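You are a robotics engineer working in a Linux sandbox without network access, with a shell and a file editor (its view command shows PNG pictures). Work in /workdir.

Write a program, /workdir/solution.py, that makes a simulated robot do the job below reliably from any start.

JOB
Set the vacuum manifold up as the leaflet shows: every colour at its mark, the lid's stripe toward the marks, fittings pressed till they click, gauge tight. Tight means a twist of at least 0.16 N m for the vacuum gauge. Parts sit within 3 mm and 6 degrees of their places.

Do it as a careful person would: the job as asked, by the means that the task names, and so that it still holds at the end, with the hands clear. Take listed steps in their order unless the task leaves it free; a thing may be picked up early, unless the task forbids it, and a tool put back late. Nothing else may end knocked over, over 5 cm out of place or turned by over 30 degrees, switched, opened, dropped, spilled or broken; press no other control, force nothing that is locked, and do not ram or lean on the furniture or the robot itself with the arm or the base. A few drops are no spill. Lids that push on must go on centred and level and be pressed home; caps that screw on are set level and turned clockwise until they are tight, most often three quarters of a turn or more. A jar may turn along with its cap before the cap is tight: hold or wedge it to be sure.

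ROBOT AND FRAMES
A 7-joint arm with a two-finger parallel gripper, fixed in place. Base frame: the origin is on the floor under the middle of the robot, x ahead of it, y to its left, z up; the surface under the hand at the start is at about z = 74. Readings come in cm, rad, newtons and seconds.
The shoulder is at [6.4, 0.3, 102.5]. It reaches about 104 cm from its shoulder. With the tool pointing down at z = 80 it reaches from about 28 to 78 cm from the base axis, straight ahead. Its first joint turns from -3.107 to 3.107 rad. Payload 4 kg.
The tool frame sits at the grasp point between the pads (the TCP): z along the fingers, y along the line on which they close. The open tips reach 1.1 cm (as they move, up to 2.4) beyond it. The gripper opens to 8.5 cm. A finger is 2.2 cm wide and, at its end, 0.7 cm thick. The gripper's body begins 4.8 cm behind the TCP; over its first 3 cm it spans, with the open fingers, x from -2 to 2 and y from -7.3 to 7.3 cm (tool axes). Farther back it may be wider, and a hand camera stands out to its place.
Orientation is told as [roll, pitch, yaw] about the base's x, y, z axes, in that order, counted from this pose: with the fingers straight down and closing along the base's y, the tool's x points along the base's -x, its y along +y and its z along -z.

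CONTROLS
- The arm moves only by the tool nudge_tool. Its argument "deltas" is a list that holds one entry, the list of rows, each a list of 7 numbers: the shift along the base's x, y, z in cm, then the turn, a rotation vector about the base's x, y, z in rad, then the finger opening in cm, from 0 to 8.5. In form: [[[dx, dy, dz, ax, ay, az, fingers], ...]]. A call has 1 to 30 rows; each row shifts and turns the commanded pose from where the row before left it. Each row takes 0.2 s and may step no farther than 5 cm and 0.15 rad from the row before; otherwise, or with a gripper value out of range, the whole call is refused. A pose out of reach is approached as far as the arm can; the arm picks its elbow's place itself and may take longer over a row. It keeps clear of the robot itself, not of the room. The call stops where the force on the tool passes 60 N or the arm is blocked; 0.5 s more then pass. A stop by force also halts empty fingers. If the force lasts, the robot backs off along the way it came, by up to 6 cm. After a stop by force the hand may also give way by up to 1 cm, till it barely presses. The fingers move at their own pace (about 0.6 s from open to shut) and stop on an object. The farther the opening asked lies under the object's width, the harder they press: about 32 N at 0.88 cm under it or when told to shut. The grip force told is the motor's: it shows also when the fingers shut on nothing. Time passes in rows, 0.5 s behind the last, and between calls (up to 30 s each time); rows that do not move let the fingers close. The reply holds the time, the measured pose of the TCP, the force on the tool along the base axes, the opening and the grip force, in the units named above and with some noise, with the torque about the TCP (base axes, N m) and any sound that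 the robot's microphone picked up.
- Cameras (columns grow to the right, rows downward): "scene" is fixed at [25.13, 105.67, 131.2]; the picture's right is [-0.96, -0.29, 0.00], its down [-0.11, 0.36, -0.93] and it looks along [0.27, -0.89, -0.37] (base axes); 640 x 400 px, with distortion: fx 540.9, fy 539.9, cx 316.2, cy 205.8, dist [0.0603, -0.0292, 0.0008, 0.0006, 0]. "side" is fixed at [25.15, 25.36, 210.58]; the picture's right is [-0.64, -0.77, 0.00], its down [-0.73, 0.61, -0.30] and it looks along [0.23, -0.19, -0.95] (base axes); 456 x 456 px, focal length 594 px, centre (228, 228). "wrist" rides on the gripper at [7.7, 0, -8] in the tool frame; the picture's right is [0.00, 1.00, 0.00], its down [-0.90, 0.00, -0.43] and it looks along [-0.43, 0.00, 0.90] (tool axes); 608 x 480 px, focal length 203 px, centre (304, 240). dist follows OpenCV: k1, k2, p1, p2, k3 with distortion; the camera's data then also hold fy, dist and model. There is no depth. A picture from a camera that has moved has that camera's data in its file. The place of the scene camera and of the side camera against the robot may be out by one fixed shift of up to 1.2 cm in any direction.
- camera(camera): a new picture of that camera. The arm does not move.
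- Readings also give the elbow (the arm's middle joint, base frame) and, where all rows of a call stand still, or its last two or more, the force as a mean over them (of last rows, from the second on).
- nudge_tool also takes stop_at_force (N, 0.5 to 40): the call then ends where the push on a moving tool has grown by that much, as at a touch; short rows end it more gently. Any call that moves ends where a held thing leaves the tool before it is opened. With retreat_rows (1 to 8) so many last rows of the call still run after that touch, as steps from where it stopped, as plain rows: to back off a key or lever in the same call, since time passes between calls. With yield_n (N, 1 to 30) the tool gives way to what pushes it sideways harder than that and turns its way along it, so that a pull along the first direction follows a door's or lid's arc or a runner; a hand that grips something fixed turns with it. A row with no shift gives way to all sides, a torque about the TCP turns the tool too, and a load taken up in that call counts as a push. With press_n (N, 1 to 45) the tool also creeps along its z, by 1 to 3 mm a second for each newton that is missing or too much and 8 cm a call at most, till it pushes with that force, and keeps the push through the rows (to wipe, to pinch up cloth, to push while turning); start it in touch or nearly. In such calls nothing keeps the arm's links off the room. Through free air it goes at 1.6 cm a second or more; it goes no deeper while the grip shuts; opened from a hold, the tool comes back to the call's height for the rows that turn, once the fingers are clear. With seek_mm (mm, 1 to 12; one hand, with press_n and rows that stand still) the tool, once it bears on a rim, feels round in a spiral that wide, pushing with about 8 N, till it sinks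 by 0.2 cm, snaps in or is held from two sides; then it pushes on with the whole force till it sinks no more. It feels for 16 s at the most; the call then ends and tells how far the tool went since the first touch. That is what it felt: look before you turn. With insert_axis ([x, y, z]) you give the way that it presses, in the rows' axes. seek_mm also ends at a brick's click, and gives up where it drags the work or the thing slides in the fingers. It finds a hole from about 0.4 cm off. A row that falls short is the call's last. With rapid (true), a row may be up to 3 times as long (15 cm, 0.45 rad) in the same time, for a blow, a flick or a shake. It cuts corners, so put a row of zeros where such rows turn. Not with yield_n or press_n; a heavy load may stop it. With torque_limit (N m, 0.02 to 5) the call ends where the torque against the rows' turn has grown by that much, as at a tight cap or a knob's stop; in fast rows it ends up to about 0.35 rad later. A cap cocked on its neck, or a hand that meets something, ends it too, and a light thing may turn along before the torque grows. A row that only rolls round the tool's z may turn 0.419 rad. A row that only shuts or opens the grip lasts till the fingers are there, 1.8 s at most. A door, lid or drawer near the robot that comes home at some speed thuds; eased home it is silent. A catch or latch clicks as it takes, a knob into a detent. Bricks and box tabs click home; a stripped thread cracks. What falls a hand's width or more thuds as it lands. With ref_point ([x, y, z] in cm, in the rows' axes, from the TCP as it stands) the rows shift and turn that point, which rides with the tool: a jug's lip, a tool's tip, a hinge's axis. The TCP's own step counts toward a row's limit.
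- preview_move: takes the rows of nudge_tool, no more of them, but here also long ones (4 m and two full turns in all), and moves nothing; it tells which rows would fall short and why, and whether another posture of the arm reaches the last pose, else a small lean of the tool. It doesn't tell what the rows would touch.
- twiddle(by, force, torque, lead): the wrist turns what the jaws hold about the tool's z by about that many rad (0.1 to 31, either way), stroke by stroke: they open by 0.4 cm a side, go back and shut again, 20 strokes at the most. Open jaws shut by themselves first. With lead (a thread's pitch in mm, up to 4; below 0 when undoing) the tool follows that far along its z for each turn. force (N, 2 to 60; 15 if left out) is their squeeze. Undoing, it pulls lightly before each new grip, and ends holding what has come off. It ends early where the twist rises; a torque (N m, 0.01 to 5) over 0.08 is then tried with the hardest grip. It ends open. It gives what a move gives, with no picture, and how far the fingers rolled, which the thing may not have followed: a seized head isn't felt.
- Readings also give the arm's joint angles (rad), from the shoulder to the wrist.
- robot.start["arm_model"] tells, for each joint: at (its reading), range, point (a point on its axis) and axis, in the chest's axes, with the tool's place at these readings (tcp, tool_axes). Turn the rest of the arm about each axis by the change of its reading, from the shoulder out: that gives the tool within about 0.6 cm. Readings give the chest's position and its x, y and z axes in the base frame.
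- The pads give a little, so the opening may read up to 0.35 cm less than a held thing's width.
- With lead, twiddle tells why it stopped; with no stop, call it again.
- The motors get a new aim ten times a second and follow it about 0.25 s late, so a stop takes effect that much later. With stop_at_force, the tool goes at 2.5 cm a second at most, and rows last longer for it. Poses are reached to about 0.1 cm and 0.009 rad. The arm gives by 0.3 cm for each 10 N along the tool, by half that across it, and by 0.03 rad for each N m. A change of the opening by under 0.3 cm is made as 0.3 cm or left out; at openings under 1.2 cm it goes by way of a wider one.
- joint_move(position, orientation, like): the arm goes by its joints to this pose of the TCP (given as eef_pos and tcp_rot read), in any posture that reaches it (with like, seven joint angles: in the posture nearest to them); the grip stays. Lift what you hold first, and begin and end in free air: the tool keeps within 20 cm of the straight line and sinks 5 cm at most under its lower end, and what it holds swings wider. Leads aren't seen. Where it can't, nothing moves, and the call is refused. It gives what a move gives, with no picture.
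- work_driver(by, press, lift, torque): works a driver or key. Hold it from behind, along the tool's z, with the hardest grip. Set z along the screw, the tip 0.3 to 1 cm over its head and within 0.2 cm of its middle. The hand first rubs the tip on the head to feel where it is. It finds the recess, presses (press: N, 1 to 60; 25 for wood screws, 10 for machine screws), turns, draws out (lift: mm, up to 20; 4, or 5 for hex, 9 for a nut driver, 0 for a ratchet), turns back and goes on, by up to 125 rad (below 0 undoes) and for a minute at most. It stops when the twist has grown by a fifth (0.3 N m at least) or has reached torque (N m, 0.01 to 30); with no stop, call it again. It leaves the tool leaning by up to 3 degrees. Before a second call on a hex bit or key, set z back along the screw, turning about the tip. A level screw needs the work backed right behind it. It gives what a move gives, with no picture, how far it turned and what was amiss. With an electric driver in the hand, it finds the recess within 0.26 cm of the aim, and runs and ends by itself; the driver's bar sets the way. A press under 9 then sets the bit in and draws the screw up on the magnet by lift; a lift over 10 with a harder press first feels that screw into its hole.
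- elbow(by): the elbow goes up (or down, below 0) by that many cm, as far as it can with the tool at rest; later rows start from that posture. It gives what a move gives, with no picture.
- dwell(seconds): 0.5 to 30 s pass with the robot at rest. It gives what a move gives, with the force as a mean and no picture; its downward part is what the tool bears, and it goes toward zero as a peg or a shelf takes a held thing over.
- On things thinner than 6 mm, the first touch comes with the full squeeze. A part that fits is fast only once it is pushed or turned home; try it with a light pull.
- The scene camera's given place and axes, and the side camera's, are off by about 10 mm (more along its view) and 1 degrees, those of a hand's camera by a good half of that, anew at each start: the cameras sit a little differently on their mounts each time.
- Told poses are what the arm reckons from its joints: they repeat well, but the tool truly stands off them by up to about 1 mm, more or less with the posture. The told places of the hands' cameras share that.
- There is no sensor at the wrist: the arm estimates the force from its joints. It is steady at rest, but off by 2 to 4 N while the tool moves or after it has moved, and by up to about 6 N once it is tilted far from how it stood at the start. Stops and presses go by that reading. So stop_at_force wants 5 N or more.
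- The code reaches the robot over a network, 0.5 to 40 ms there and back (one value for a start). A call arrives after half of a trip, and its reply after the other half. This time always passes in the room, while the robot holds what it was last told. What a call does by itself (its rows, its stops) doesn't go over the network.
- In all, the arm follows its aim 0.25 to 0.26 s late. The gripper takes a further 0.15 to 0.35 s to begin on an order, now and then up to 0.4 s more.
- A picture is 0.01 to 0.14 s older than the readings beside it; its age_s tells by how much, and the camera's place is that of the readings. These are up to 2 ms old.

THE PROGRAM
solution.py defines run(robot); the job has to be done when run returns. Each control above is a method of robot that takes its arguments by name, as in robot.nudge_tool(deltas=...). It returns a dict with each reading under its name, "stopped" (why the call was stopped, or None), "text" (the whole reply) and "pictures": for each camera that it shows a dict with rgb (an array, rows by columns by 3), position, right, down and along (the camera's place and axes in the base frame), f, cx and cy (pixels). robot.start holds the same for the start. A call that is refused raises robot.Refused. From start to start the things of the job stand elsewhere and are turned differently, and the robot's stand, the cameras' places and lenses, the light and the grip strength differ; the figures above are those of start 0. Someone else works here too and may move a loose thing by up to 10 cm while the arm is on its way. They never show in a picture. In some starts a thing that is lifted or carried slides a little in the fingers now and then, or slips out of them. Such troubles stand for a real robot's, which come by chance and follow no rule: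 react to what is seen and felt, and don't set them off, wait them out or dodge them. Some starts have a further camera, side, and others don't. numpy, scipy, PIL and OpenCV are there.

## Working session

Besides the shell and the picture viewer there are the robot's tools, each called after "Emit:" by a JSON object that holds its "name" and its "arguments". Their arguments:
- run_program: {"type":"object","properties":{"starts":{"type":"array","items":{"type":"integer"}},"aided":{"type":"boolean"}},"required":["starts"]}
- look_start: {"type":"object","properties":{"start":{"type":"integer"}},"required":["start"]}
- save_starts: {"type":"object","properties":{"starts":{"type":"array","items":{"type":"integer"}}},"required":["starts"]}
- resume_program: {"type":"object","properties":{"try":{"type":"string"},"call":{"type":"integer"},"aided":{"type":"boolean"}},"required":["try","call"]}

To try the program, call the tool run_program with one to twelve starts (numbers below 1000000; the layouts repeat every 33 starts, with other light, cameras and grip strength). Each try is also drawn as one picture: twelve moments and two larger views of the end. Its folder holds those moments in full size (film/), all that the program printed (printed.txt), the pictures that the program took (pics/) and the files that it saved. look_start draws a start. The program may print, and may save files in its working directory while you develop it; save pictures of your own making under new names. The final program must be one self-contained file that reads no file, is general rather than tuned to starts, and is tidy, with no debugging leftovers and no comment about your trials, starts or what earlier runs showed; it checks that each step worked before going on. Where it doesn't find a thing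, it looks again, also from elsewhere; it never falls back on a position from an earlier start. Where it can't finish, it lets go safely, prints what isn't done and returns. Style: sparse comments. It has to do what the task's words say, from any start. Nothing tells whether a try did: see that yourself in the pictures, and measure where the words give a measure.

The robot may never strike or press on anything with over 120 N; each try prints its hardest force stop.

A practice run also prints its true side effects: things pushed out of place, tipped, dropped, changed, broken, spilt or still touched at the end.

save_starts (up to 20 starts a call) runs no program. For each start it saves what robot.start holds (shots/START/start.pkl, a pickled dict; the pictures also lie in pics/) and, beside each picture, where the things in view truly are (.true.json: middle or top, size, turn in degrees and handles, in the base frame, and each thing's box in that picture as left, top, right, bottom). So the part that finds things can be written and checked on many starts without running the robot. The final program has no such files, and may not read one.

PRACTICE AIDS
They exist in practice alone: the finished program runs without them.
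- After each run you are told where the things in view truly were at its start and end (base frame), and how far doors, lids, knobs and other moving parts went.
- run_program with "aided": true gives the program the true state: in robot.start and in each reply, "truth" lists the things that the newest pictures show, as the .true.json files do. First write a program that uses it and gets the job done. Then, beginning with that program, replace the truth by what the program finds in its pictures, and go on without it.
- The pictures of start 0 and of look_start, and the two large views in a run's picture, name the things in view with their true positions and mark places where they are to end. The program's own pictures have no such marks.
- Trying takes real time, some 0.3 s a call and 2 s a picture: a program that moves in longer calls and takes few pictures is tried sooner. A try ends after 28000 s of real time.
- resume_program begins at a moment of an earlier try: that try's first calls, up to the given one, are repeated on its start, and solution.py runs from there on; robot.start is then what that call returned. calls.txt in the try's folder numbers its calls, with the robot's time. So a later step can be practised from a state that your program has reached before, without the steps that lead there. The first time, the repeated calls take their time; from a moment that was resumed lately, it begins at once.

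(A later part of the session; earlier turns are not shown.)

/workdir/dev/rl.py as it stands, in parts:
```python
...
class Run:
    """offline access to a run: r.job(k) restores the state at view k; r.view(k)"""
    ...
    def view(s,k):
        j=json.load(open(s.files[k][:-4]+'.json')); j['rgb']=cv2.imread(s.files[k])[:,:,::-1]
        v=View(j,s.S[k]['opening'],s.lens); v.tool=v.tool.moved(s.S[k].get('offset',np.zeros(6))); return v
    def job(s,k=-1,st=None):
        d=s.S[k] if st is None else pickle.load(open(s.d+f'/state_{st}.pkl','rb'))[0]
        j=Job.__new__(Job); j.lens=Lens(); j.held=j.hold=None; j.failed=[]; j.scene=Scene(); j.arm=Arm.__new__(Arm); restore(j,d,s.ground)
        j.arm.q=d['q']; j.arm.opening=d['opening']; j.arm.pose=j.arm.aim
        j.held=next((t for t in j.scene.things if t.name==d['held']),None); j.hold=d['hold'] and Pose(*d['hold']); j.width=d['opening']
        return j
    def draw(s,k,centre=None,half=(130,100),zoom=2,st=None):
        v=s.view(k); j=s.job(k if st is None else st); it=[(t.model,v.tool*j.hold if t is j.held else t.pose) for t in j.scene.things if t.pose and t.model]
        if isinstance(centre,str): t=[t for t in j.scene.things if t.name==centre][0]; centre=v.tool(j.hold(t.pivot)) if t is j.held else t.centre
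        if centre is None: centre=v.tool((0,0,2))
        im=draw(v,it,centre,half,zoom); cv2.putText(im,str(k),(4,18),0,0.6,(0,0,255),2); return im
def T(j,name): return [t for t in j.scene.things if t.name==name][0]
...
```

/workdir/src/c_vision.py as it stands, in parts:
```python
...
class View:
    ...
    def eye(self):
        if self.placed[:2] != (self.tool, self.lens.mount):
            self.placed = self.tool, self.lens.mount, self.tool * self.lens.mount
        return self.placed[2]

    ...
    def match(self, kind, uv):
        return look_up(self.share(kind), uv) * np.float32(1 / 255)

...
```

```bash
cd /workdir; cat lg.sh sm.sh; wc -l runs/029_start7/log.txt; grep -E "trouble|SETBACK|MARK|shove|hindered|Trace|Error|HEARD" runs/029_start7/log.txt | cut -c1-110 | awk '{printf "%s | ", $0} END {print ""}' | sed 's/  */ /g' | fold -w 3000
```

```text
#!/bin/bash
# lg.sh RUN [from] [n]
grep -v "  look" /workdir/runs/$1/log.txt | tail -n +${2:-1} | head -${3:-60} | cut -c1-${4:-200}
#!/bin/bash
# sm.sh RUNPREFIX : one line per start
for d in $(ls -d /workdir/runs/$1* | sort -V); do echo "$(basename $d): $(grep -h 'MARK\|SETBACK\|missing \[.*\]$\|HEARD\|Error' $d/log.txt | grep -v searched | cut -c12- | sed -E 's/MARK (.*) True real [0-9]+/+\1/; s/MARK (.*) False real [0-9]+/FAIL(\1)/; s/MARK survey real/S/; s/  SETBACK /!/; s/; the commanded.*//; s/stopped in row [0-9]+: //; s/  HEARD /~/; s/(red|yellow|green|blue|purple) (t|s|c)(ube|topcock|olumn)/\1\U\2/g; s/ellow|reen|lue|urple//g' | uniq -c | sed -E 's/^ *1 //; s/^ *([0-9]+) /\1x/' | tr '\n' ' ') [$(grep MARK $d/log.txt | tail -1 | awk '{print $NF}')s]"; done
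1332 runs/029_start7/log.txt
 310 0 red stopcock trouble 0.2 | 342 698 red stopcock trouble 0.4 | 359 716 HEARD snap | 364 722 red stopcock trouble 0.6 | 384 742 red stopcock trouble 0.8 | 404 763 red stopcock trouble 1.0 | 409 767 MARK red stopcock True real 120 | 409 767 yellow stopcock trouble 0.2 | 442 808 yellow stopcock trouble 0.4 | 463 841 HEARD snap | 468 847 yellow stopcock trouble 0.6 | 473 852 MARK yellow stopcock True real 239 | 473 852 green stopcock trouble 0.2 | 495 883 green stopcock trouble 0.4 | 545 963 green stopcock trouble 0.6 | 563 1000 HEARD snap | 568 1006 green stopcock trouble 0.8 | 588 1029 green stopcock trouble 1.0 | 593 1033 MARK green stopcock True real 505 | 593 1033 purple stopcock trouble 0.2 | 613 1074 purple stopcock trouble 0.4 | 645 1119 purple stopcock trouble 0.6 | 663 1152 HEARD snap | 668 1159 purple stopcock trouble 0.8 | 673 1163 MARK purple stopcock True real 695 | 673 1163 plug trouble 0.2 | 694 1194 plug trouble 0.4 | 724 1234 HEARD thud | 727 1237 plug trouble 0.6 | 794 1332 plug trouble 0.8 | 844 1408 HEARD snap | 849 1415 plug trouble 1.0 | 854 1418 MARK plug True real 1023 | 854 1418 blue stopcock trouble 0.2 | 858 1425 hindered by ['green column'] | 880 1471 blue stopcock trouble 0.4 | 902 1511 blue stopcock trouble 0.6 | 938 1555 blue stopcock trouble 0.8 | 959 1594 HEARD snap | 964 1601 blue stopcock trouble 1.0 | 986 1623 blue stopcock trouble 1.2 | 991 1627 MARK blue stopcock True real 1316 | 991 1627 green column trouble 0.2 | 1019 1662 green column trouble 0.4 | 1136 1819 SETBACK not found | 1138 1828 blue column trouble 0.2 | 1188 1940 SETBACK it does not go in | 1198 1955 yellow column trouble 0.2 | 1244 2062 SETBACK it does not go in | 1254 2076 red column trouble 0.2 | 1276 2121 red column trouble 0.4 | 1325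 2243 SETBACK it does not go in | 1334 2254 purple column trouble 0.2 | 1392 2365 purple column trouble 0.4 | 1420 2406 purple column trouble 0.6 | 1466 2470 HEARD snap | 1471 2476 purple column trouble 0.8 | 1476 2481 MARK purple column True real 2643 | 1476 2481 blue column trouble 1.4 | 1503 2525 blue column trouble 1.6 | 1512 2534 SETBACK it has been moved | 1514 2537 yellow column trouble 1.4 | 1537 2589 yellow column trouble 1.6 | 1567 2634 yellow column trouble 1.8 | 1618 2706 HEARD thud | 1621 2709 yellow column trouble 2.0 | 1675 2798 yellow column trouble 2.2 | 1694 2825 SETBACK stopped in row 7: the force on the tool passed its limit at 60 N (the readings are from a | 1698 2829 red column trouble 1.6 | 1721 2890 red column trouble 1.8 | 1733 2917 SETBACK it has been moved | 1735 2919 blue column trouble 2.8 | 1744 2932 SETBACK it has been moved | 1746 2934 green column trouble 2.6 | 1755 2946 SETBACK it has been moved | 1757 2948 green column trouble 3.8 | 1782 2979 HEARD snap | 1787 2986 red column trouble 3.0 | 1814 3022 green column trouble 4.0 | 1819 3029 MARK green column True real 3352 | 1819 3029 red column trouble 3.2 | 1850 3083 HEARD snap | 1855 3090 red column trouble 3.4 | 1860 3094 MARK
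 red column True real 3413 | 1860 3094 blue column trouble 4.0 | 1868 3103 SETBACK it has been moved | 1870 3105 yellow column trouble 3.4 | 1928 3201 yellow column trouble 3.6 | 1955 3243 HEARD snap | 1960 3249 yellow column trouble 3.8 | 1965 3253 MARK yellow column True real 3592 | 1965 3253 blue column trouble 5.2 | 1989 3284 HEARD snap | 1994 3291 blue column trouble 5.4 | 2003 3304 MARK blue column True real 3640 | 
```

View /workdir/runs/029_start7/film.png

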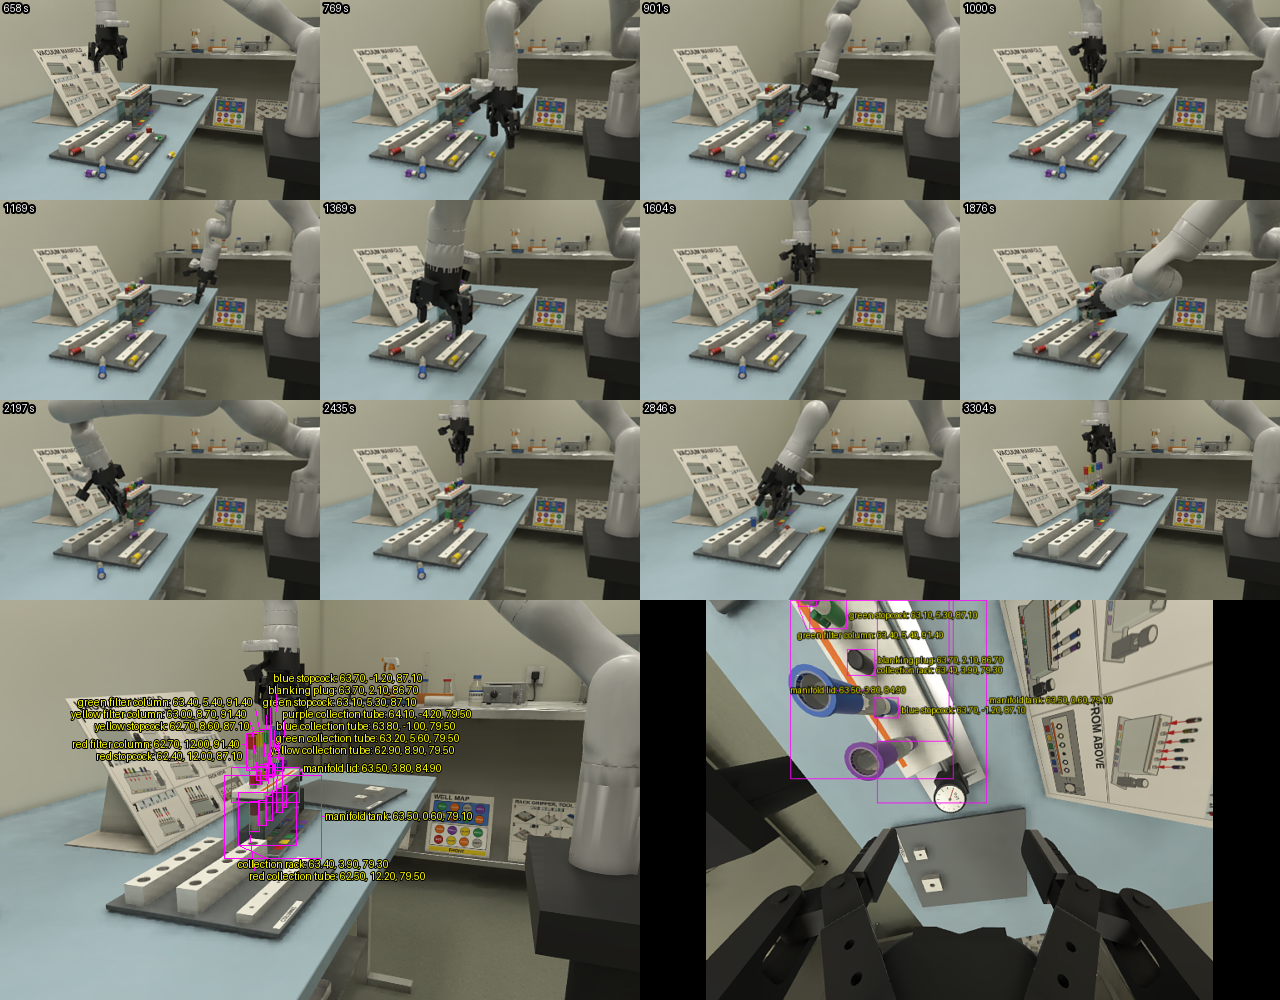

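```bash
cd /workdir/runs/029_start7; ls | head -20; ls pics | wc -l; head -c 700 calls.txt; echo; tail -3 calls.txt | cut -c1-200; sed -n 3,5p replies.txt | cut -c1-400; ls -l --time-style=full-iso pics | awk '{print $7,$9}' | grep png | sort -k2 -n | awk 'NR%25==0' | tr '\n' ' '; nproc; ps aux --sort=-%cpu | head -5 | cut -c1-200
```

```text
calls.txt
film
film.png
log.txt
pics
printed.txt
replies.txt
solution.py
state_1476.pkl
state_1819.pkl
state_1860.pkl
state_1965.pkl
state_2003.pkl
state_409.pkl
state_473.pkl
state_593.pkl
state_673.pkl
state_854.pkl
state_991.pkl
views.pkl
792
1 1.2 s nudge_tool
2 9.0 s joint_move
3 9.9 s nudge_tool
4 10.6 s nudge_tool
5 10.7 s camera
6 14.2 s nudge_tool
7 14.2 s camera
8 16.5 s nudge_tool
9 16.6 s camera
10 21.3 s nudge_tool
11 21.3 s camera
12 23.7 s nudge_tool
13 23.7 s camera
14 30.7 s nudge_tool
15 30.7 s camera
16 33.2 s nudge_tool
17 33.2 s camera
18 35.1 s nudge_tool
19 35.1 s camera
20 36.9 s nudge_tool
21 36.9 s camera
22 44.2 s nudge_tool
23 44.2 s camera
24 47.1 s nudge_tool
25 47.5 s camera
26 79.9 s nudge_tool
27 80.2 s camera
28 81.8 s nudge_tool
29 82.0 s camera
30 83.3 s nudge_tool
31 83.5 s camera
32 84.9 s nudge_tool
33 85.2 s camera
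34 86.8 s nudge_tool
35 86.9 s camera
36 110.0 s nudge_tool
37 110.4 s camera
3
2001 3302.2 s camera
2002 3303.6 s nudge_tool
2003 3303.6 s camera
313 nudge_tool {} 3 clock: 662.7 | eef_pos: [57.11, 25.59, 82.43] | tcp_rot: [-0.005, -0.002, -0.588] | force: [-2.2, -1.9, 0.1] | torque: [0.26, -0.28, -0.01] | opening: 8.53 | gripper_force: 0.0 | joint angles: [0.391, 0.84, -0.136, 1.323, 0.126, 0.99, 2.0] | elbow: [35.09, 11.4, 130.6] | joints allow a turn about the tool's z of: [5.76, -1.571] | chest position: [-0.02, -0.0, 102.47] | chest ax
314 camera {'camera': 'wrist'} 0 taken
315 nudge_tool {} 1 clock: 665.3 | eef_pos: [57.04, 25.71, 82.38] | tcp_rot: [-0.002, -0.002, -0.588] | force: [-1.5, -1.5, 0.6] | mean force: [-1.41, -1.54, 0.59] | torque: [0.28, -0.1, 0.0] | opening: 2.23 | gripper_force: 0.0 | joint angles: [0.393, 0.838, -0.138, 1.326, 0.126, 0.984, 1.998] | elbow: [35.11, 11.4, 130.7] | joints allow a turn about the tool's z of: [5.76, -1.571] | chest positi
00:00:00.000000000 461_wrist.png 00:00:00.000000000 633_wrist.png 00:00:00.000000000 763_wrist.png 00:00:00.000000000 850_wrist.png 00:00:00.000000000 932_wrist.png 00:00:00.000000000 1061_wrist.png 00:00:00.000000000 1122_wrist.png 00:00:00.000000000 1173_wrist.png 00:00:00.000000000 1267_wrist.png 00:00:00.000000000 1403_wrist.png 00:00:00.000000000 1494_wrist.png 00:00:00.000000000 1645_wrist.png 00:00:00.000000000 1754_wrist.png 00:00:00.000000000 1882_wrist.png 00:00:00.000000000 1962_wrist.png 2
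USER       PID %CPU %MEM    VSZ   RSS TTY      STAT START   TIME COMMAND
root        51  0.2  0.0      0     0 ?        S    02:36   1:12 [kswapd0]
root         1  0.2  0.3  66544 14032 ?        S<Ll 02:36   1:11 /process_api --firecracker-init --addr 0.0.0.0:2024 --max-ws-buffer-size 32768 --block-local-connections --log-vsock-port 5002 --contro
root     10866  0.2  0.0      0     0 ?        I    06:08   0:25 [kdamond.0]
```

```bash
cd /workdir/runs/029_start7; python3 - <<'E'
import re,collections
clk={int(l.split()[0]):float(l.split()[1]) for l in open('calls.txt') if l[0].isdigit()}
tot=collections.Counter(); n=collections.Counter(); big=[]
for l in open('replies.txt'):
    m=re.match(r'(\d+) (\w+) (\{.*?\}) (\d+)',l); k,name,opt,rows=int(m[1]),m[2],m[3],int(m[4])
    d=clk[k]-clk[k-1]
    kind=name+(' stop' if 'stop_at' in opt else ' press' if 'press_n' in opt else '')
    est={'camera':0,'nudge_tool':0.2*rows+0.6}.get(kind,d)
    n[kind]+=1; tot[kind]+=min(est,d); tot['extra before '+kind]+=max(0,d-est)
    if d-est>8: big.append((k,round(d-est)))
print({k:round(v) for k,v in tot.items()},dict(n)); print(big)
E
cd /workdir; ./lg.sh 029_start7 1 75 190
```

```text
{'nudge_tool': 1554, 'extra before nudge_tool': 408, 'camera': 0, 'extra before camera': 4, 'nudge_tool stop': 315, 'extra before nudge_tool stop': 0, 'nudge_tool press': 311, 'extra before nudge_tool press': 0, 'joint_move': 53, 'extra before joint_move': 0} {'nudge_tool': 1055, 'camera': 395, 'nudge_tool stop': 181, 'nudge_tool press': 55, 'joint_move': 7}
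[(762, 8), (832, 9), (859, 8), (863, 10), (1053, 8), (1260, 8), (1373, 9), (1377, 11), (1520, 9), (1659, 21), (1705, 16)]
 310     0 red stopcock trouble 0.2
 314   663   refit parts tray 0.61 1298 [-0.05 -0.16 -0.  ]
 314   663   refit purple column 0.67 243 [-0.02 -0.14  0.09]
 314   663   refit red stopcock 0.64 163 [-0.2   0.03  0.09]
 314   663   refit green stopcock 0.79 205 [ 0.05 -0.1  -0.05]
 314   663   at [50.66 22.1  75.51] [-0.  0.  1.] yaw 179.1 merit 0.64 seat [62.65 11.96 85.57]
 314   663   grip cost 0.12 open 2.25 lean 0 [0.   0.   4.77] axis [ 0.  0. -1.] tried 1
 318   670   last look 0.79 52, all 0.67 [ 0.05  0.01 -0.07]
 321   674   at grip [-0.09  0.13  0.03] [-0.9 -0.2  0.3] None
 322   675   shut 1.12 of 1.15 35.0 [-1.2  0.3  0.8] None
 325   677   hold firm 0.53 32 [ 0.04 -0.01 -0.   -0.    0.    0.   -0.01] slid 0.54 [ 0.05 -0.01  0.02 -0.   -0.   -0.   -0.01]
 327   680   hold firm 0.63 33 [ 0.01 -0.02  0.   -0.   -0.   -0.    0.  ] slid 0.65 [ 0.02 -0.02  0.03 -0.   -0.01 -0.    0.01]
 327   680   sight tank 0.47 98 [-0.   -0.01  0.03]
 327   680   sight lid 0.72 287 [0.19 0.07 0.06]
 327   680   hover error [ 0.23  0.04 -1.06 -0.   -0.    0.  ]
 329   681   hold firm 0.62 33 [ 0.01 -0.01  0.   -0.   -0.   -0.    0.01] slid 0.63 [ 0.01 -0.01  0.03 -0.    0.   -0.    0.01]
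 329   681   sight tank 0.52 99 [ 0.01 -0.02  0.03]
 329   681   sight lid 0.71 279 [ 0.01 -0.   -0.06]
 329   681   hover error [ 0.07 -0.05  0.03  0.   -0.   -0.  ]
 331   682   over [0.03 0.07 1.13] tilt [0.1 0.1] F [-1.3 -1.4  2.1]
 332   685   tap [-0.04  0.02  0.66] tilt [0.1 0.1] F [-1.6 -1.1 -0.2] True
 335   689   tap [ 0.17 -0.05  0.65] tilt [0.1 0.1] F [-1.5  0.3  0.8] True
 338   694   tap [-0.01 -0.14  0.01] tilt [-0.   0.1] F [ 0.8 -1.5  1.1] True
 342   698 red stopcock trouble 0.4
 347   702   refit red stopcock 0.61 325 [ 0.11 -0.05  0.02]
 347   702   at [62.82 11.95 85.59] [0. 0. 1.] yaw -177.1 merit 0.61 seat [62.85 12.   85.56]
 351   707   last look 0.71 53, all 0.62 [-0.01 -0.01  0.01]
 354   710   at grip [ 0.03 -0.01 -0.02] [-1.  -0.9  2.2] None
 355   711   shut 1.08 of 1.15 34.6 [-0.5  0.1  2.4] None
 355   711   turn 1.9
 357   712   hold firm 0.52 33 [ 0.   -0.04 -0.    0.    0.    0.   -0.01] slid 0.59 [-0.03 -0.03  0.01  0.    0.04 -0.    0.02]
 357   712   turn 0.9
 358   714   push 15 {} {'stopped': None}
 358   714   pressed 15 [-0.   0.1 -0. ] tilt [-0.3 -0.6] F [-3.3  0.  15.8]
 359   716   HEARD snap
 359   716   push 24 {} {'stopped': None, 'heard': 'snap'}
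 359   716   pressed 24 [-0.02  0.09 -0.1 ] tilt [-0.6 -0.6] F [-5.3 -0.2 24.3]
 360   718   push 5.4 {} {'stopped': None}
 360   718   eased [-0.02  0.07 -0.1 ] tilt [-0.4 -0.5] F [0.6 0.6 4.7]
 364   722 red stopcock trouble 0.6
 369   726   refit red stopcock 0.60 306 [-0.06 -0.03 -0.05]
 369   726   at [62.85 11.98 85.42] [0. 0. 1.] yaw 179.2 merit 0.60 seat [62.85 12.   85.56]
 373   730   last look 0.70 42, all 0.56 [-0.01 -0.01  0.03]
 376   734   at grip [ 0.03 -0.   -0.01] [-1.3 -1.4 -0.4] None
 377   735   shut 1.08 of 1.15 34.6 [-0.7 -1.4 -0.4] None
 377   735   turn 5.7
 379   736   hold firm 0.59 32 [-0.04 -0.03  0.    0.   -0.    0.   -0.  ] slid 0.60 [-0.05 -0.03  0.03  0.   -0.    0.    0.01]
 379   736   turn 0.1
 380   738   push 3 {} {'stopped': None}
 380   738   eased [ 0.   -0.07 -0.08] tilt [ 0.1 -0.1] F [-0.3 -1.4  2.9]
 384   742 red stopcock trouble 0.8
 389   747   refit red stopcock 0.57 308 [ 0.06  0.   -0.12]
 389   747   at [62.85 11.99 85.36] [-0.  0.  1.] yaw -179.1 merit 0.57 seat [62.85 12.   85.56]
 393   752   last look 0.73 51, all 0.56 [-0.02 -0.    0.04]
 396   755   at grip [-0.02 -0.01  0.02] [-1.4 -1.   0.1] None
 397   756   shut 1.08 of 1.15 34.5 [-0.7 -1.4  0. ] None
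 397   756   turn 1.7
 399   757   hold firm 0.58 32 [-0.05 -0.02  0.    0.   -0.    0.   -0.01] slid 0.60 [-0.06 -0.02  0.03  0.   -0.01  0.   -0.01]
 399   757   turn 1.0
 400   759   push 3.0 {} {'stopped': None}
 400   759   eased [ 0.01 -0.09 -0.13] tilt [0.1 0.2] F [-2.  -1.1  2.9]
 404   763 red stopcock trouble 1.0
 409   767   refit red stopcock 0.71 330 [0.03 0.03 0.05]
 409   767   at [62.8  12.01 85.48] [0. 0. 1.] yaw -176.6 merit 0.71 seat [62.85 12.   85.56]
 409   767 MARK red stopcock True real 120
 409   767 yellow stopcock trouble 0.2
 413   770   refit parts tray 0.59 119 [-0.04  0.14 -0.  ]
 413   770   refit yellow stopcock 0.82 208 [ 0.09 -0.11 -0.16]
 413   770   at [40.46 29.31 74.64] [ 0.2   0.98 -0.06] yaw 169.6 merit 0.82 seat [63.15  8.71 85.56]
 413   770   grip cost 1.09 open 2.95 lean 40 [-0.76  2.    3.55] axis [ 0.8  0.  -0.6] tried 1
 417   775   last look 0.65 70, all 0.73 [-0.02 -0.    0.03]
 420   778   at grip [-0.03 -0.05  0.03] [1.5 0.1 1.7] None
 421   779   shut 1.05 of 1.15 34.4 [ 1.8 -0.4  3.2] None
 424   781   hold firm 0.54 26 [-0.01 -0.02  0.    0.    0.   -0.    0.01] slid 0.59 [-0.03 -0.02  0.02  0.    0.03 -0.   -0.  ]
 426   786   hold firm 0.36 26 [-0.01  0.02  0.   -0.    0.    0.    0.  ] slid 0.41 [-0.03  0.01  0.02 -0.    0.03  0.   -0.  ]
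```

```bash
cd /workdir; awk '$1<=991' runs/029_start7/log.txt | grep -E "trouble|  at \[|  turn|HEARD|MARK|  tap|grip cost|shut" | cut -c1-150 | sed 's/  */ /g; s/ F \[.*\]//; s/merit/m/' | tail -n +17 | awk '$1>440' | cut -d' ' -f2,4-
```

```text
442 yellow stopcock trouble 0.4
451 at [63.09 8.73 85.67] [ 0. -0. 1.] yaw 123.9 m 0.61 seat [63.05 8.74 85.56]
459 shut 1.08 of 1.15 35.0 [-0.7 -0.9 -0.4] None
459 turn 62.9
461 turn 0.2
463 HEARD snap
468 yellow stopcock trouble 0.6
473 at [63.23 8.71 85.46] [0. 0. 1.] yaw -172.4 m 0.53 seat [63.05 8.74 85.56]
473 MARK yellow stopcock True real 239
473 green stopcock trouble 0.2
477 at [46.59 22.45 75.77] [ 0.29 0.96 -0.02] yaw 163.6 m 0.84 seat [63.34 5.46 85.56]
477 grip cost 0.77 open 1.50 lean 64 [-0.59 1.43 1.02] axis [ 0.42 -0. 0.91] tried 1
485 shut 1.24 of 1.15 35.3 [-0.6 -0.7 1.7] None
495 green stopcock trouble 0.4
504 at [47.58 10.48 74.57] [ 0.24 0.97 -0.02] yaw 166.4 m 0.81 seat [63.34 5.46 85.56]
504 grip cost 1.08 open 2.95 lean 56 [-0.69 1.69 4.03] axis [-0.57 0. -0.82] tried 1
512 shut 1.05 of 1.15 34.9 [ 2.1 -0.2 2.1] None
520 tap [ 0.02 -0.01 0.68] tilt [-0.4 0. ] True
523 tap [-0.03 0.12 0.67] tilt [-0.3 0.2] True
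526 tap [-0.15 0.02 0.69] tilt [-0.8 -0.1] True
529 tap [ 0.01 -0.2 0.66] tilt [-0.2 -0.3] True
532 tap [0.15 0.03 0.67] tilt [-0.5 -0.4] True
535 tap [-0.15 -0.1 0.67] tilt [-0.2 -0.4] True
538 tap [ 0.19 -0.12 0.68] tilt [-0.6 -0. ] True
541 tap [0.09 0.2 0.02] tilt [-0.4 -0.5] True
545 green stopcock trouble 0.6
551 at [63.25 5.38 85.56] [-0. 0. 1.] yaw 80.1 m 0.54 seat [63.18 5.42 85.56]
559 shut 1.12 of 1.15 34.6 [0.3 0.8 2.8] None
559 turn 105.1
561 turn -0.8
563 HEARD snap
568 green stopcock trouble 0.8
573 at [63.33 5.26 85.42] [ 0. -0. 1.] yaw -166.8 m 0.50 seat [63.18 5.42 85.56]
581 shut 1.12 of 1.15 35.0 [-1.3 0.5 0.9] None
581 turn -8.4
583 turn 0.1
588 green stopcock trouble 1.0
593 at [63.52 5.34 85.44] [0. 0. 1.] yaw -171.7 m 0.47 seat [63.18 5.42 85.56]
593 MARK green stopcock True real 505
593 purple stopcock trouble 0.2
597 at [57.29 45.8 74.58] [-1. 0.01 -0.01] yaw 89.0 m 0.75 seat [64.03 -4.44 85.56]
597 grip cost 2.94 open 2.83 lean 0 [-0.53 -1.9 1.44] axis [ 1. -0. 0.01] tried 1
604 shut 1.80 of 1.73 34.2 [-1. 0.5 -0.1] None
613 purple stopcock trouble 0.4
618 at [47.63 10.58 74.63] [ 0.26 0.96 -0.03] yaw -16.1 m 0.82 seat [64.03 -4.44 85.56]
618 grip cost 1.09 open 2.95 lean 57 [-0.67 -1.7 4.03] axis [-0.57 -0. -0.82] tried 1
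627 shut 1.08 of 1.15 34.4 [0.6 1.5 2.5] None
635 tap [ 0.01 -0.01 0.69] tilt [-0.2 -0. ] True
638 tap [-0.11 0.08 0.67] tilt [-0.1 0.3] True
641 tap [0.13 0.21 0.01] tilt [-0.5 0.3] False
645 purple stopcock trouble 0.6
651 at [64.22 -4.62 85.65] [-0. 0. 1.] yaw -81.7 m 0.45 seat [64.1 -4.56 85.56]
659 shut 1.08 of 1.15 35.1 [-1.6 0.2 1.8] None
659 turn -93.1
661 turn 0.5
663 HEARD snap
668 purple stopcock trouble 0.8
673 at [64.38 -4.42 85.41] [0. 0. 1.] yaw -172.5 m 0.52 seat [64.1 -4.56 85.56]
673 MARK purple stopcock True real 695
673 plug trouble 0.2
677 at [ 51.09 -22.5 75.67] [ 1. -0.03 -0.07] yaw 177.7 m 0.62 seat [63.53 2.02 85.56]
677 grip cost 2.56 open 4.25 lean 0 [-1.86 0. 1.09] axis [0. 1. 0.07] tried 1
685 shut 2.45 of 2.45 34.8 [-1.1 -0.3 0.7] None
694 plug trouble 0.4
699 at [48.64 -9.21 74.75] [ 0.86 -0.49 -0.12] yaw 146.4 m 0.78 seat [63.53 2.02 85.56]
699 grip cost 1.54 open 3.00 lean 37 [-2.2 0.02 2.44] axis [-0.87 -0. -0.5 ] tried 2
707 shut 1.24 of 1.20 34.9 [-0.8 -0.6 1. ] None
723 tap [-0.06 -0.02 -0.03] tilt [ 0.2 -0.2] False
724 HEARD thud
727 plug trouble 0.6
765 at [47.73 -5.54 74.5 ] [-0.9 -0.44 0.04] yaw -59.8 m 0.85 seat [63.23 2.01 85.56]
765 grip cost 1.11 open 2.30 lean 27 [1.87 1.16 2.44] axis [ 0.87 -0. -0.5 ] tried 1
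773 shut 1.24 of 1.20 35.1 [-1.8 -0.2 -0.6] None
784 tap [0.09 0.03 0.73] tilt [ 0.2 -0.2] True
787 tap [-0.01 -0.01 0.72] tilt [ 0.1 -0.2] True
790 tap [-0.03 0.1 0.05] tilt [-0.2 -0.3] False
794 plug trouble 0.8
835 at [63.77 2.17 85.53] [0. 0. 1.] yaw -84.9 m 0.71 seat [63.67 2.2 85.56]
842 shut 1.24 of 1.20 34.8 [-1.4 -0.1 -0.3] None
844 HEARD snap
849 plug trouble 1.0
854 at [63.72 2.18 85.41] [0. 0. 1.] yaw -84.9 m 0.71 seat [63.67 2.2 85.56]
854 MARK plug True real 1023
854 blue stopcock trouble 0.2
858 at [63.64 31.29 75.69] [-0.72 -0.69 0. ] yaw -46.3 m 0.60 seat [63.96 -1.09 85.56]
862 grip cost 3.46 open 8.16 lean 0 [ 0.59 -1.07 3.56] axis [-0.13 -0.99 -0.04] tried 1
870 shut 7.01 of 7.06 35.0 [-1.7 -0.7 -1.8] None
880 blue stopcock trouble 0.4
885 at [63.51 31.25 75.68] [-0.73 -0.69 -0.04] yaw -45.9 m 0.72 seat [63.96 -1.09 85.56]
885 grip cost 3.54 open 3.91 lean 0 [-0.7 1.72 1.75] axis [-0.71 0.71 0.04] tried 1
893 shut 2.29 of 2.81 35.2 [-0.2 0. 0.7] None
902 blue stopcock trouble 0.6
907 at [47.57 13.66 74.51] [ 0.28 -0.96 -0.02] yaw 16.5 m 0.81 seat [63.96 -1.09 85.56]
907 grip cost 1.16 open 2.25 lean 66 [-0.57 1.58 4.24] axis [-0.42 0. -0.91] tried 1
915 shut 1.05 of 1.15 35.4 [-0.4 0.1 0.2] None
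925 tap [-0.05 0.01 0.66] tilt [ 0. -0.] True
928 tap [0.12 0.04 0.65] tilt [ 0. -0.] True
931 tap [ 0. -0.2 0.66] tilt [ 0. -0.] True
934 tap [-0.07 0.2 0.02] tilt [-0. -0.] False
938 blue stopcock trouble 0.8
947 at [63.91 -1.25 85.63] [-0. 0. 1.] yaw 92.7 m 0.47 seat [63.82 -1.27 85.56]
955 shut 1.12 of 1.15 34.8 [-1.3 -0.1 1.1] None
955 turn 91.8
957 turn -0.1
959 HEARD snap
964 blue stopcock trouble 1.0
969 at [64.07 -1.07 85.35] [ 0. -0. 1.] yaw -164.6 m 0.36 seat [63.82 -1.27 85.56]
977 shut 1.08 of 1.15 34.9 [-1.3 -3.4 0.2] None
977 turn -10.6
979 turn -1.3
981 turn -0.5
986 blue stopcock trouble 1.2
991 at [64.15 -1.08 85.2 ] [ 0. -0. 1.] yaw -171.3 m 0.46 seat [63.82 -1.27 85.56]
991 MARK blue stopcock True real 1316
991 green column trouble 0.2
```

```bash
cd /workdir; grep -n "look [0-9]*$" runs/029_start7/log.txt | awk '($2>512 && $2<595) || ($2>985 && $2<992) {printf "%s:%s ", $2,$5}'; echo; ./lg.sh 029_start7 1 2000 170 | awk '$1>=512 && $1<=520'; cat dev/pl.py | head -20
```

```text
515:38 517:39 549:40 551:41 555:42 561:43 571:44 573:45 577:46 583:47 591:48 593:49 989:141 991:142 
 512   916   shut 1.05 of 1.15 34.9 [ 2.1 -0.2  2.1] None
 515   918   hold firm 0.48 39 [ 0.15 -0.04 -0.    0.    0.   -0.    0.  ] slid 0.62 [ 0.2  -0.04  0.01  0.    0.   -0.   -0.01]
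 517   923   hold firm 0.48 38 [-0.01 -0.01  0.    0.   -0.    0.   -0.  ] slid 0.51 [ 0.02 -0.02  0.02  0.   -0.02  0.    0.  ]
 517   923   sight tank 0.65 447 [-0.04 -0.04 -0.07]
 517   923   sight lid 0.59 305 [-0.13  0.01 -0.22]
 517   923   hover error [ 0.01  0.16 -1.11  0.   -0.    0.  ]
 519   925   over [0.03 0.02 1.26] tilt [-0.3 -0.1] F [-1.   1.8 -1.5]
 520   928   tap [ 0.02 -0.01  0.68] tilt [-0.4  0. ] F [-0.8  0.6 -0.3] True
from rl import *
import time,lib
lib.log=log
def plan(run,view,name,spare=False):
    r=Run(run); j=r.job(view); t=T(j,name); seat=j.goals(t)[0]
    t0=time.time(); gs=t.grips(); tk=j.takes(t,gs); print(len(gs),'grips',len(tk),'takes %.1fs'%(time.time()-t0))
    ob=j.scene.obstacles(t); n=0
    for g,o in tk[:40:5]:
        j.width=g.width; tool=t.pose*g.pose
        print(' ',g.pose.p,g.pose.R[2],'%.2f'%o,'reach',reachable(tool),'up',[round(ob.hand_gap(tool+h*Z,o,0.5),2) for h in (0.7,1.5,2.5,3.5)],'puts',len(j.puts(t,g.pose,g.width,seat.target())),'best gap %.2f'%max(ob.hand_gap(p*g.pose,g.width) for p in seat.target().poses))
    t0=time.time(); print(j.choose(t,gs,seat.target()) is not None,'%.1fs'%(time.time()-t0))
    return r,j,t,seat
if __name__=='__main__': plan(sys.argv[1],int(sys.argv[2]),sys.argv[3])
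```

```bash
cd /workdir/dev; python3 - <<'E'
from rl import *
r=Run('029_start7')
ims=[]
for k,n,st in ((48,'green stopcock',50),(49,'green stopcock',50),(141,'blue stopcock',143),(142,'blue stopcock',143)):
    v=r.view(k); j=r.job(st); t=T(j,n)
    ims.append(draw(v,[],t.centre,(55,45),3)); ims.append(draw(v,[(t.model,t.pose)],t.centre,(55,45),3))
    print(k,(v.eye.p-t.centre))
a=np.vstack([np.hstack(ims[:4]),np.hstack(ims[4:])])
b=r.draw(39,'lid',(220,110),3,st=40)
cv2.imwrite('/workdir/v/a.png',np.vstack([a,b]))
E
```

```text
48 [-3.   -0.07  8.89]
49 [-2.07 -4.23  8.14]
141 [-3.09  0.2   8.83]
142 [-1.43 -2.71  8.78]
```

View /workdir/v/a.png

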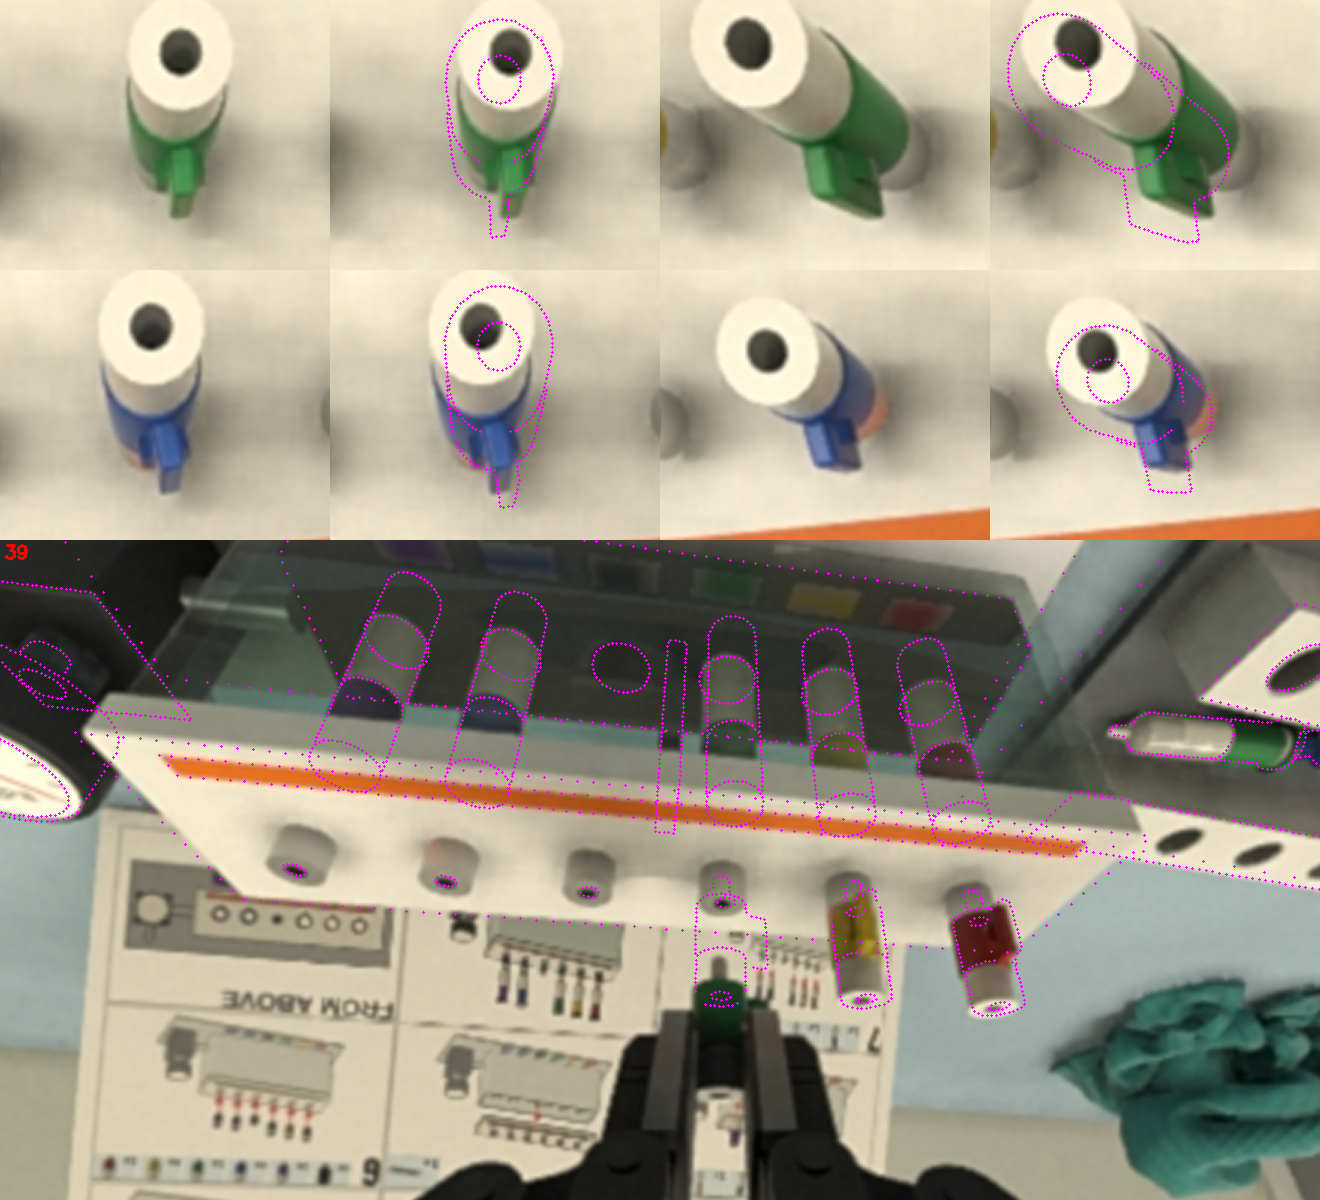

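```bash
cd /workdir/dev; grep -E "look [0-9]*$|  at \[|trouble" ../runs/029_start7/log.txt | awk '$1<=991' | awk '/trouble/{n=$3 $4} /look/{v=v" "$4} / at /{if ($6+0>85 || $7+0>85) print n, v, $0; v=""}' | sed 's/  */ /g' | awk '{s=""; for(i=1;i<=NF;i++) s=s" "$i; print substr(s,1,150)}' | sed -E 's/ [0-9]+ [0-9]+ at.*yaw/ yaw/; s/seat.*//' | awk '{print $1,$(NF-5),$(NF-4),$(NF-2),$NF}' | tr '\n' ';'
python3 - <<'E'
from rl import *
r=Run('029_start7')
ims=[]
for k,n,st in ((40,'green stopcock',42),(41,'green stopcock',42),(44,'green stopcock',46),(45,'green stopcock',46)):
    v=r.view(k); j=r.job(st); t=T(j,n)
    ims.append(draw(v,[],t.centre,(42,42),4)); ims.append(draw(v,[(t.model,t.pose)],t.centre,(42,42),4))
    print(k,(v.eye.p-t.centre))
a=np.vstack([np.hstack(ims[:4]),np.hstack(ims[4:])])
cv2.imwrite('/workdir/v/a.png',a)
E
```

```text
redstopcock 6 7 -177.1 0.61;redstopcock 10 11 179.2 0.60;redstopcock 14 15 -179.1 0.57;redstopcock 18 19 -176.6 0.71;yellowstopcock 25 26 123.9 0.61;yellowstopcock 29 30 -172.4 0.53;greenstopcock 40 41 80.1 0.54;greenstopcock 44 45 -166.8 0.50;greenstopcock 48 49 -171.7 0.47;purplestopcock 58 59 -81.7 0.45;purplestopcock 62 63 -172.5 0.52;plugtrouble 112 113 yaw meri;plugtrouble 116 117 -84.9 0.71;bluestopcock 132 133 92.7 0.47;bluestopcock 136 137 -164.6 0.36;bluestopcock 141 142 -171.3 0.46;40 [0.28 3.02 8.96]
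41 [-2.87  5.29  7.12]
44 [-3.19  0.12  8.89]
45 [-3.13  5.65  6.99]
```

View /workdir/v/a.png

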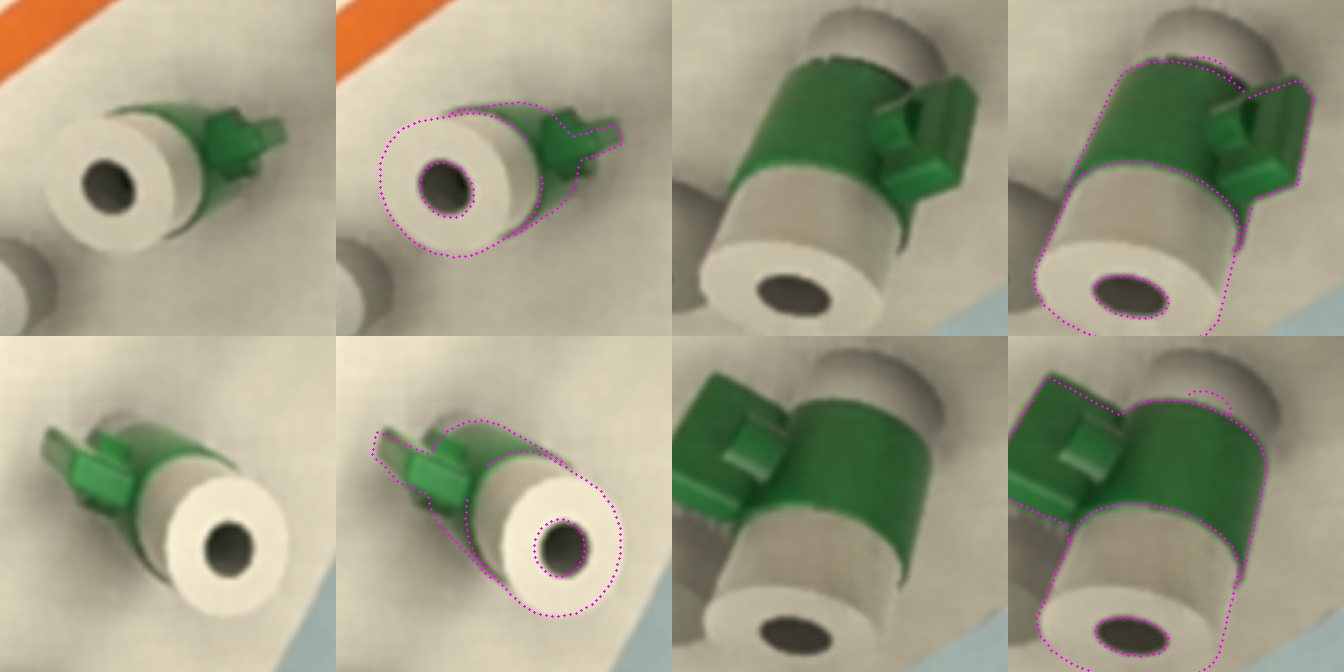

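```bash
cd /workdir; sed 's/  */ /g' runs/029_start7/log.txt | awk '$1>=699 && $1<=728' | cut -c1-170; echo ...;  sed 's/  */ /g' runs/029_start7/log.txt | awk '$1>=794 && $1<=835' | grep -v "look [0-9]*$" | cut -c1-250
```

```text
 699 1198 look 68
 699 1198 refit plug 0.78 146 [-0.01 0.06 -0.04]
 699 1198 at [48.64 -9.21 74.75] [ 0.86 -0.49 -0.12] yaw 146.4 merit 0.78 seat [63.53 2.02 85.56]
 699 1198 grip cost 1.54 open 3.00 lean 37 [-2.2 0.02 2.44] axis [-0.87 -0. -0.5 ] tried 2
 703 1205 look 69
 703 1205 last look 0.95 41, all 0.68 [-0.06 0.02 0.03]
 706 1208 at grip [-0.1 -0.03 -0.04] [-0.6 -1.3 1.2] None
 707 1209 shut 1.24 of 1.20 34.9 [-0.8 -0.6 1. ] None
 710 1211 look 70
 710 1211 hold firm 0.60 25 [ 0.06 -0.02 0. 0. 0. -0. -0. ] slid 0.74 [ 0.06 -0.02 0.09 0. -0.03 -0. -0. ]
 713 1222 look 71
 713 1222 hold firm 0.47 26 [ 0.04 0.03 0. -0. 0. 0. -0. ] slid 0.54 [ 0.03 0.01 0.04 -0. -0.01 -0. 0. ]
 713 1222 sight tank 0.64 230 [-0.05 0.03 0.06]
 713 1222 sight lid 0.47 295 [-0.29 -0.03 -0.6 ]
 713 1222 hover error [-0.37 0.15 -1.13 -0.01 -0. -0. ]
 715 1224 look 72
 715 1224 hold firm 0.40 25 [ 0.01 -0.01 0. 0. 0. -0. -0. ] slid 0.58 [-0.03 -0.03 0.07 0. -0.03 -0. -0. ]
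 715 1224 sight tank 0.59 286 [-0.01 0.05 0.45]
 715 1224 sight lid 0.28 273 [-0.18 -0.03 -0.81]
 718 1226 look 73
 718 1226 tank 0.82 [ 0. -0.02 0. ]
 720 1228 look 74
 720 1228 sight tank 0.62 251 [-0.01 -0.04 -0.29]
 720 1228 sight lid 0.50 283 [ 0.09 -0.02 -0.07]
 720 1228 hover error [-0.03 0.12 -1.26 -0.01 -0. 0. ]
 722 1230 over [-0.07 -0.03 1.26] tilt [ 0.2 -0.2] F [ 0.2 -0.6 -2.9]
 723 1233 tap [-0.06 -0.02 -0.03] tilt [ 0.2 -0.2] F [-0.7 -0.5 -1. ] False
 724 1234 HEARD thud
 727 1237 plug trouble 0.6
...
 794 1332 plug trouble 0.8
 803 1346 refit plug 0.28 100 [ 0.06 -0.11 -0.16]
 803 1346 searched ['plug'] missing ['plug']
 831 1384 tank 0.74 [ 0.02 -0.08 0. ]
 835 1396 refit plug 0.71 100 [0.11 0.06 0.01]
 835 1396 at [63.77 2.17 85.53] [0. 0. 1.] yaw -84.9 merit 0.71 seat [63.67 2.2 85.56]
```

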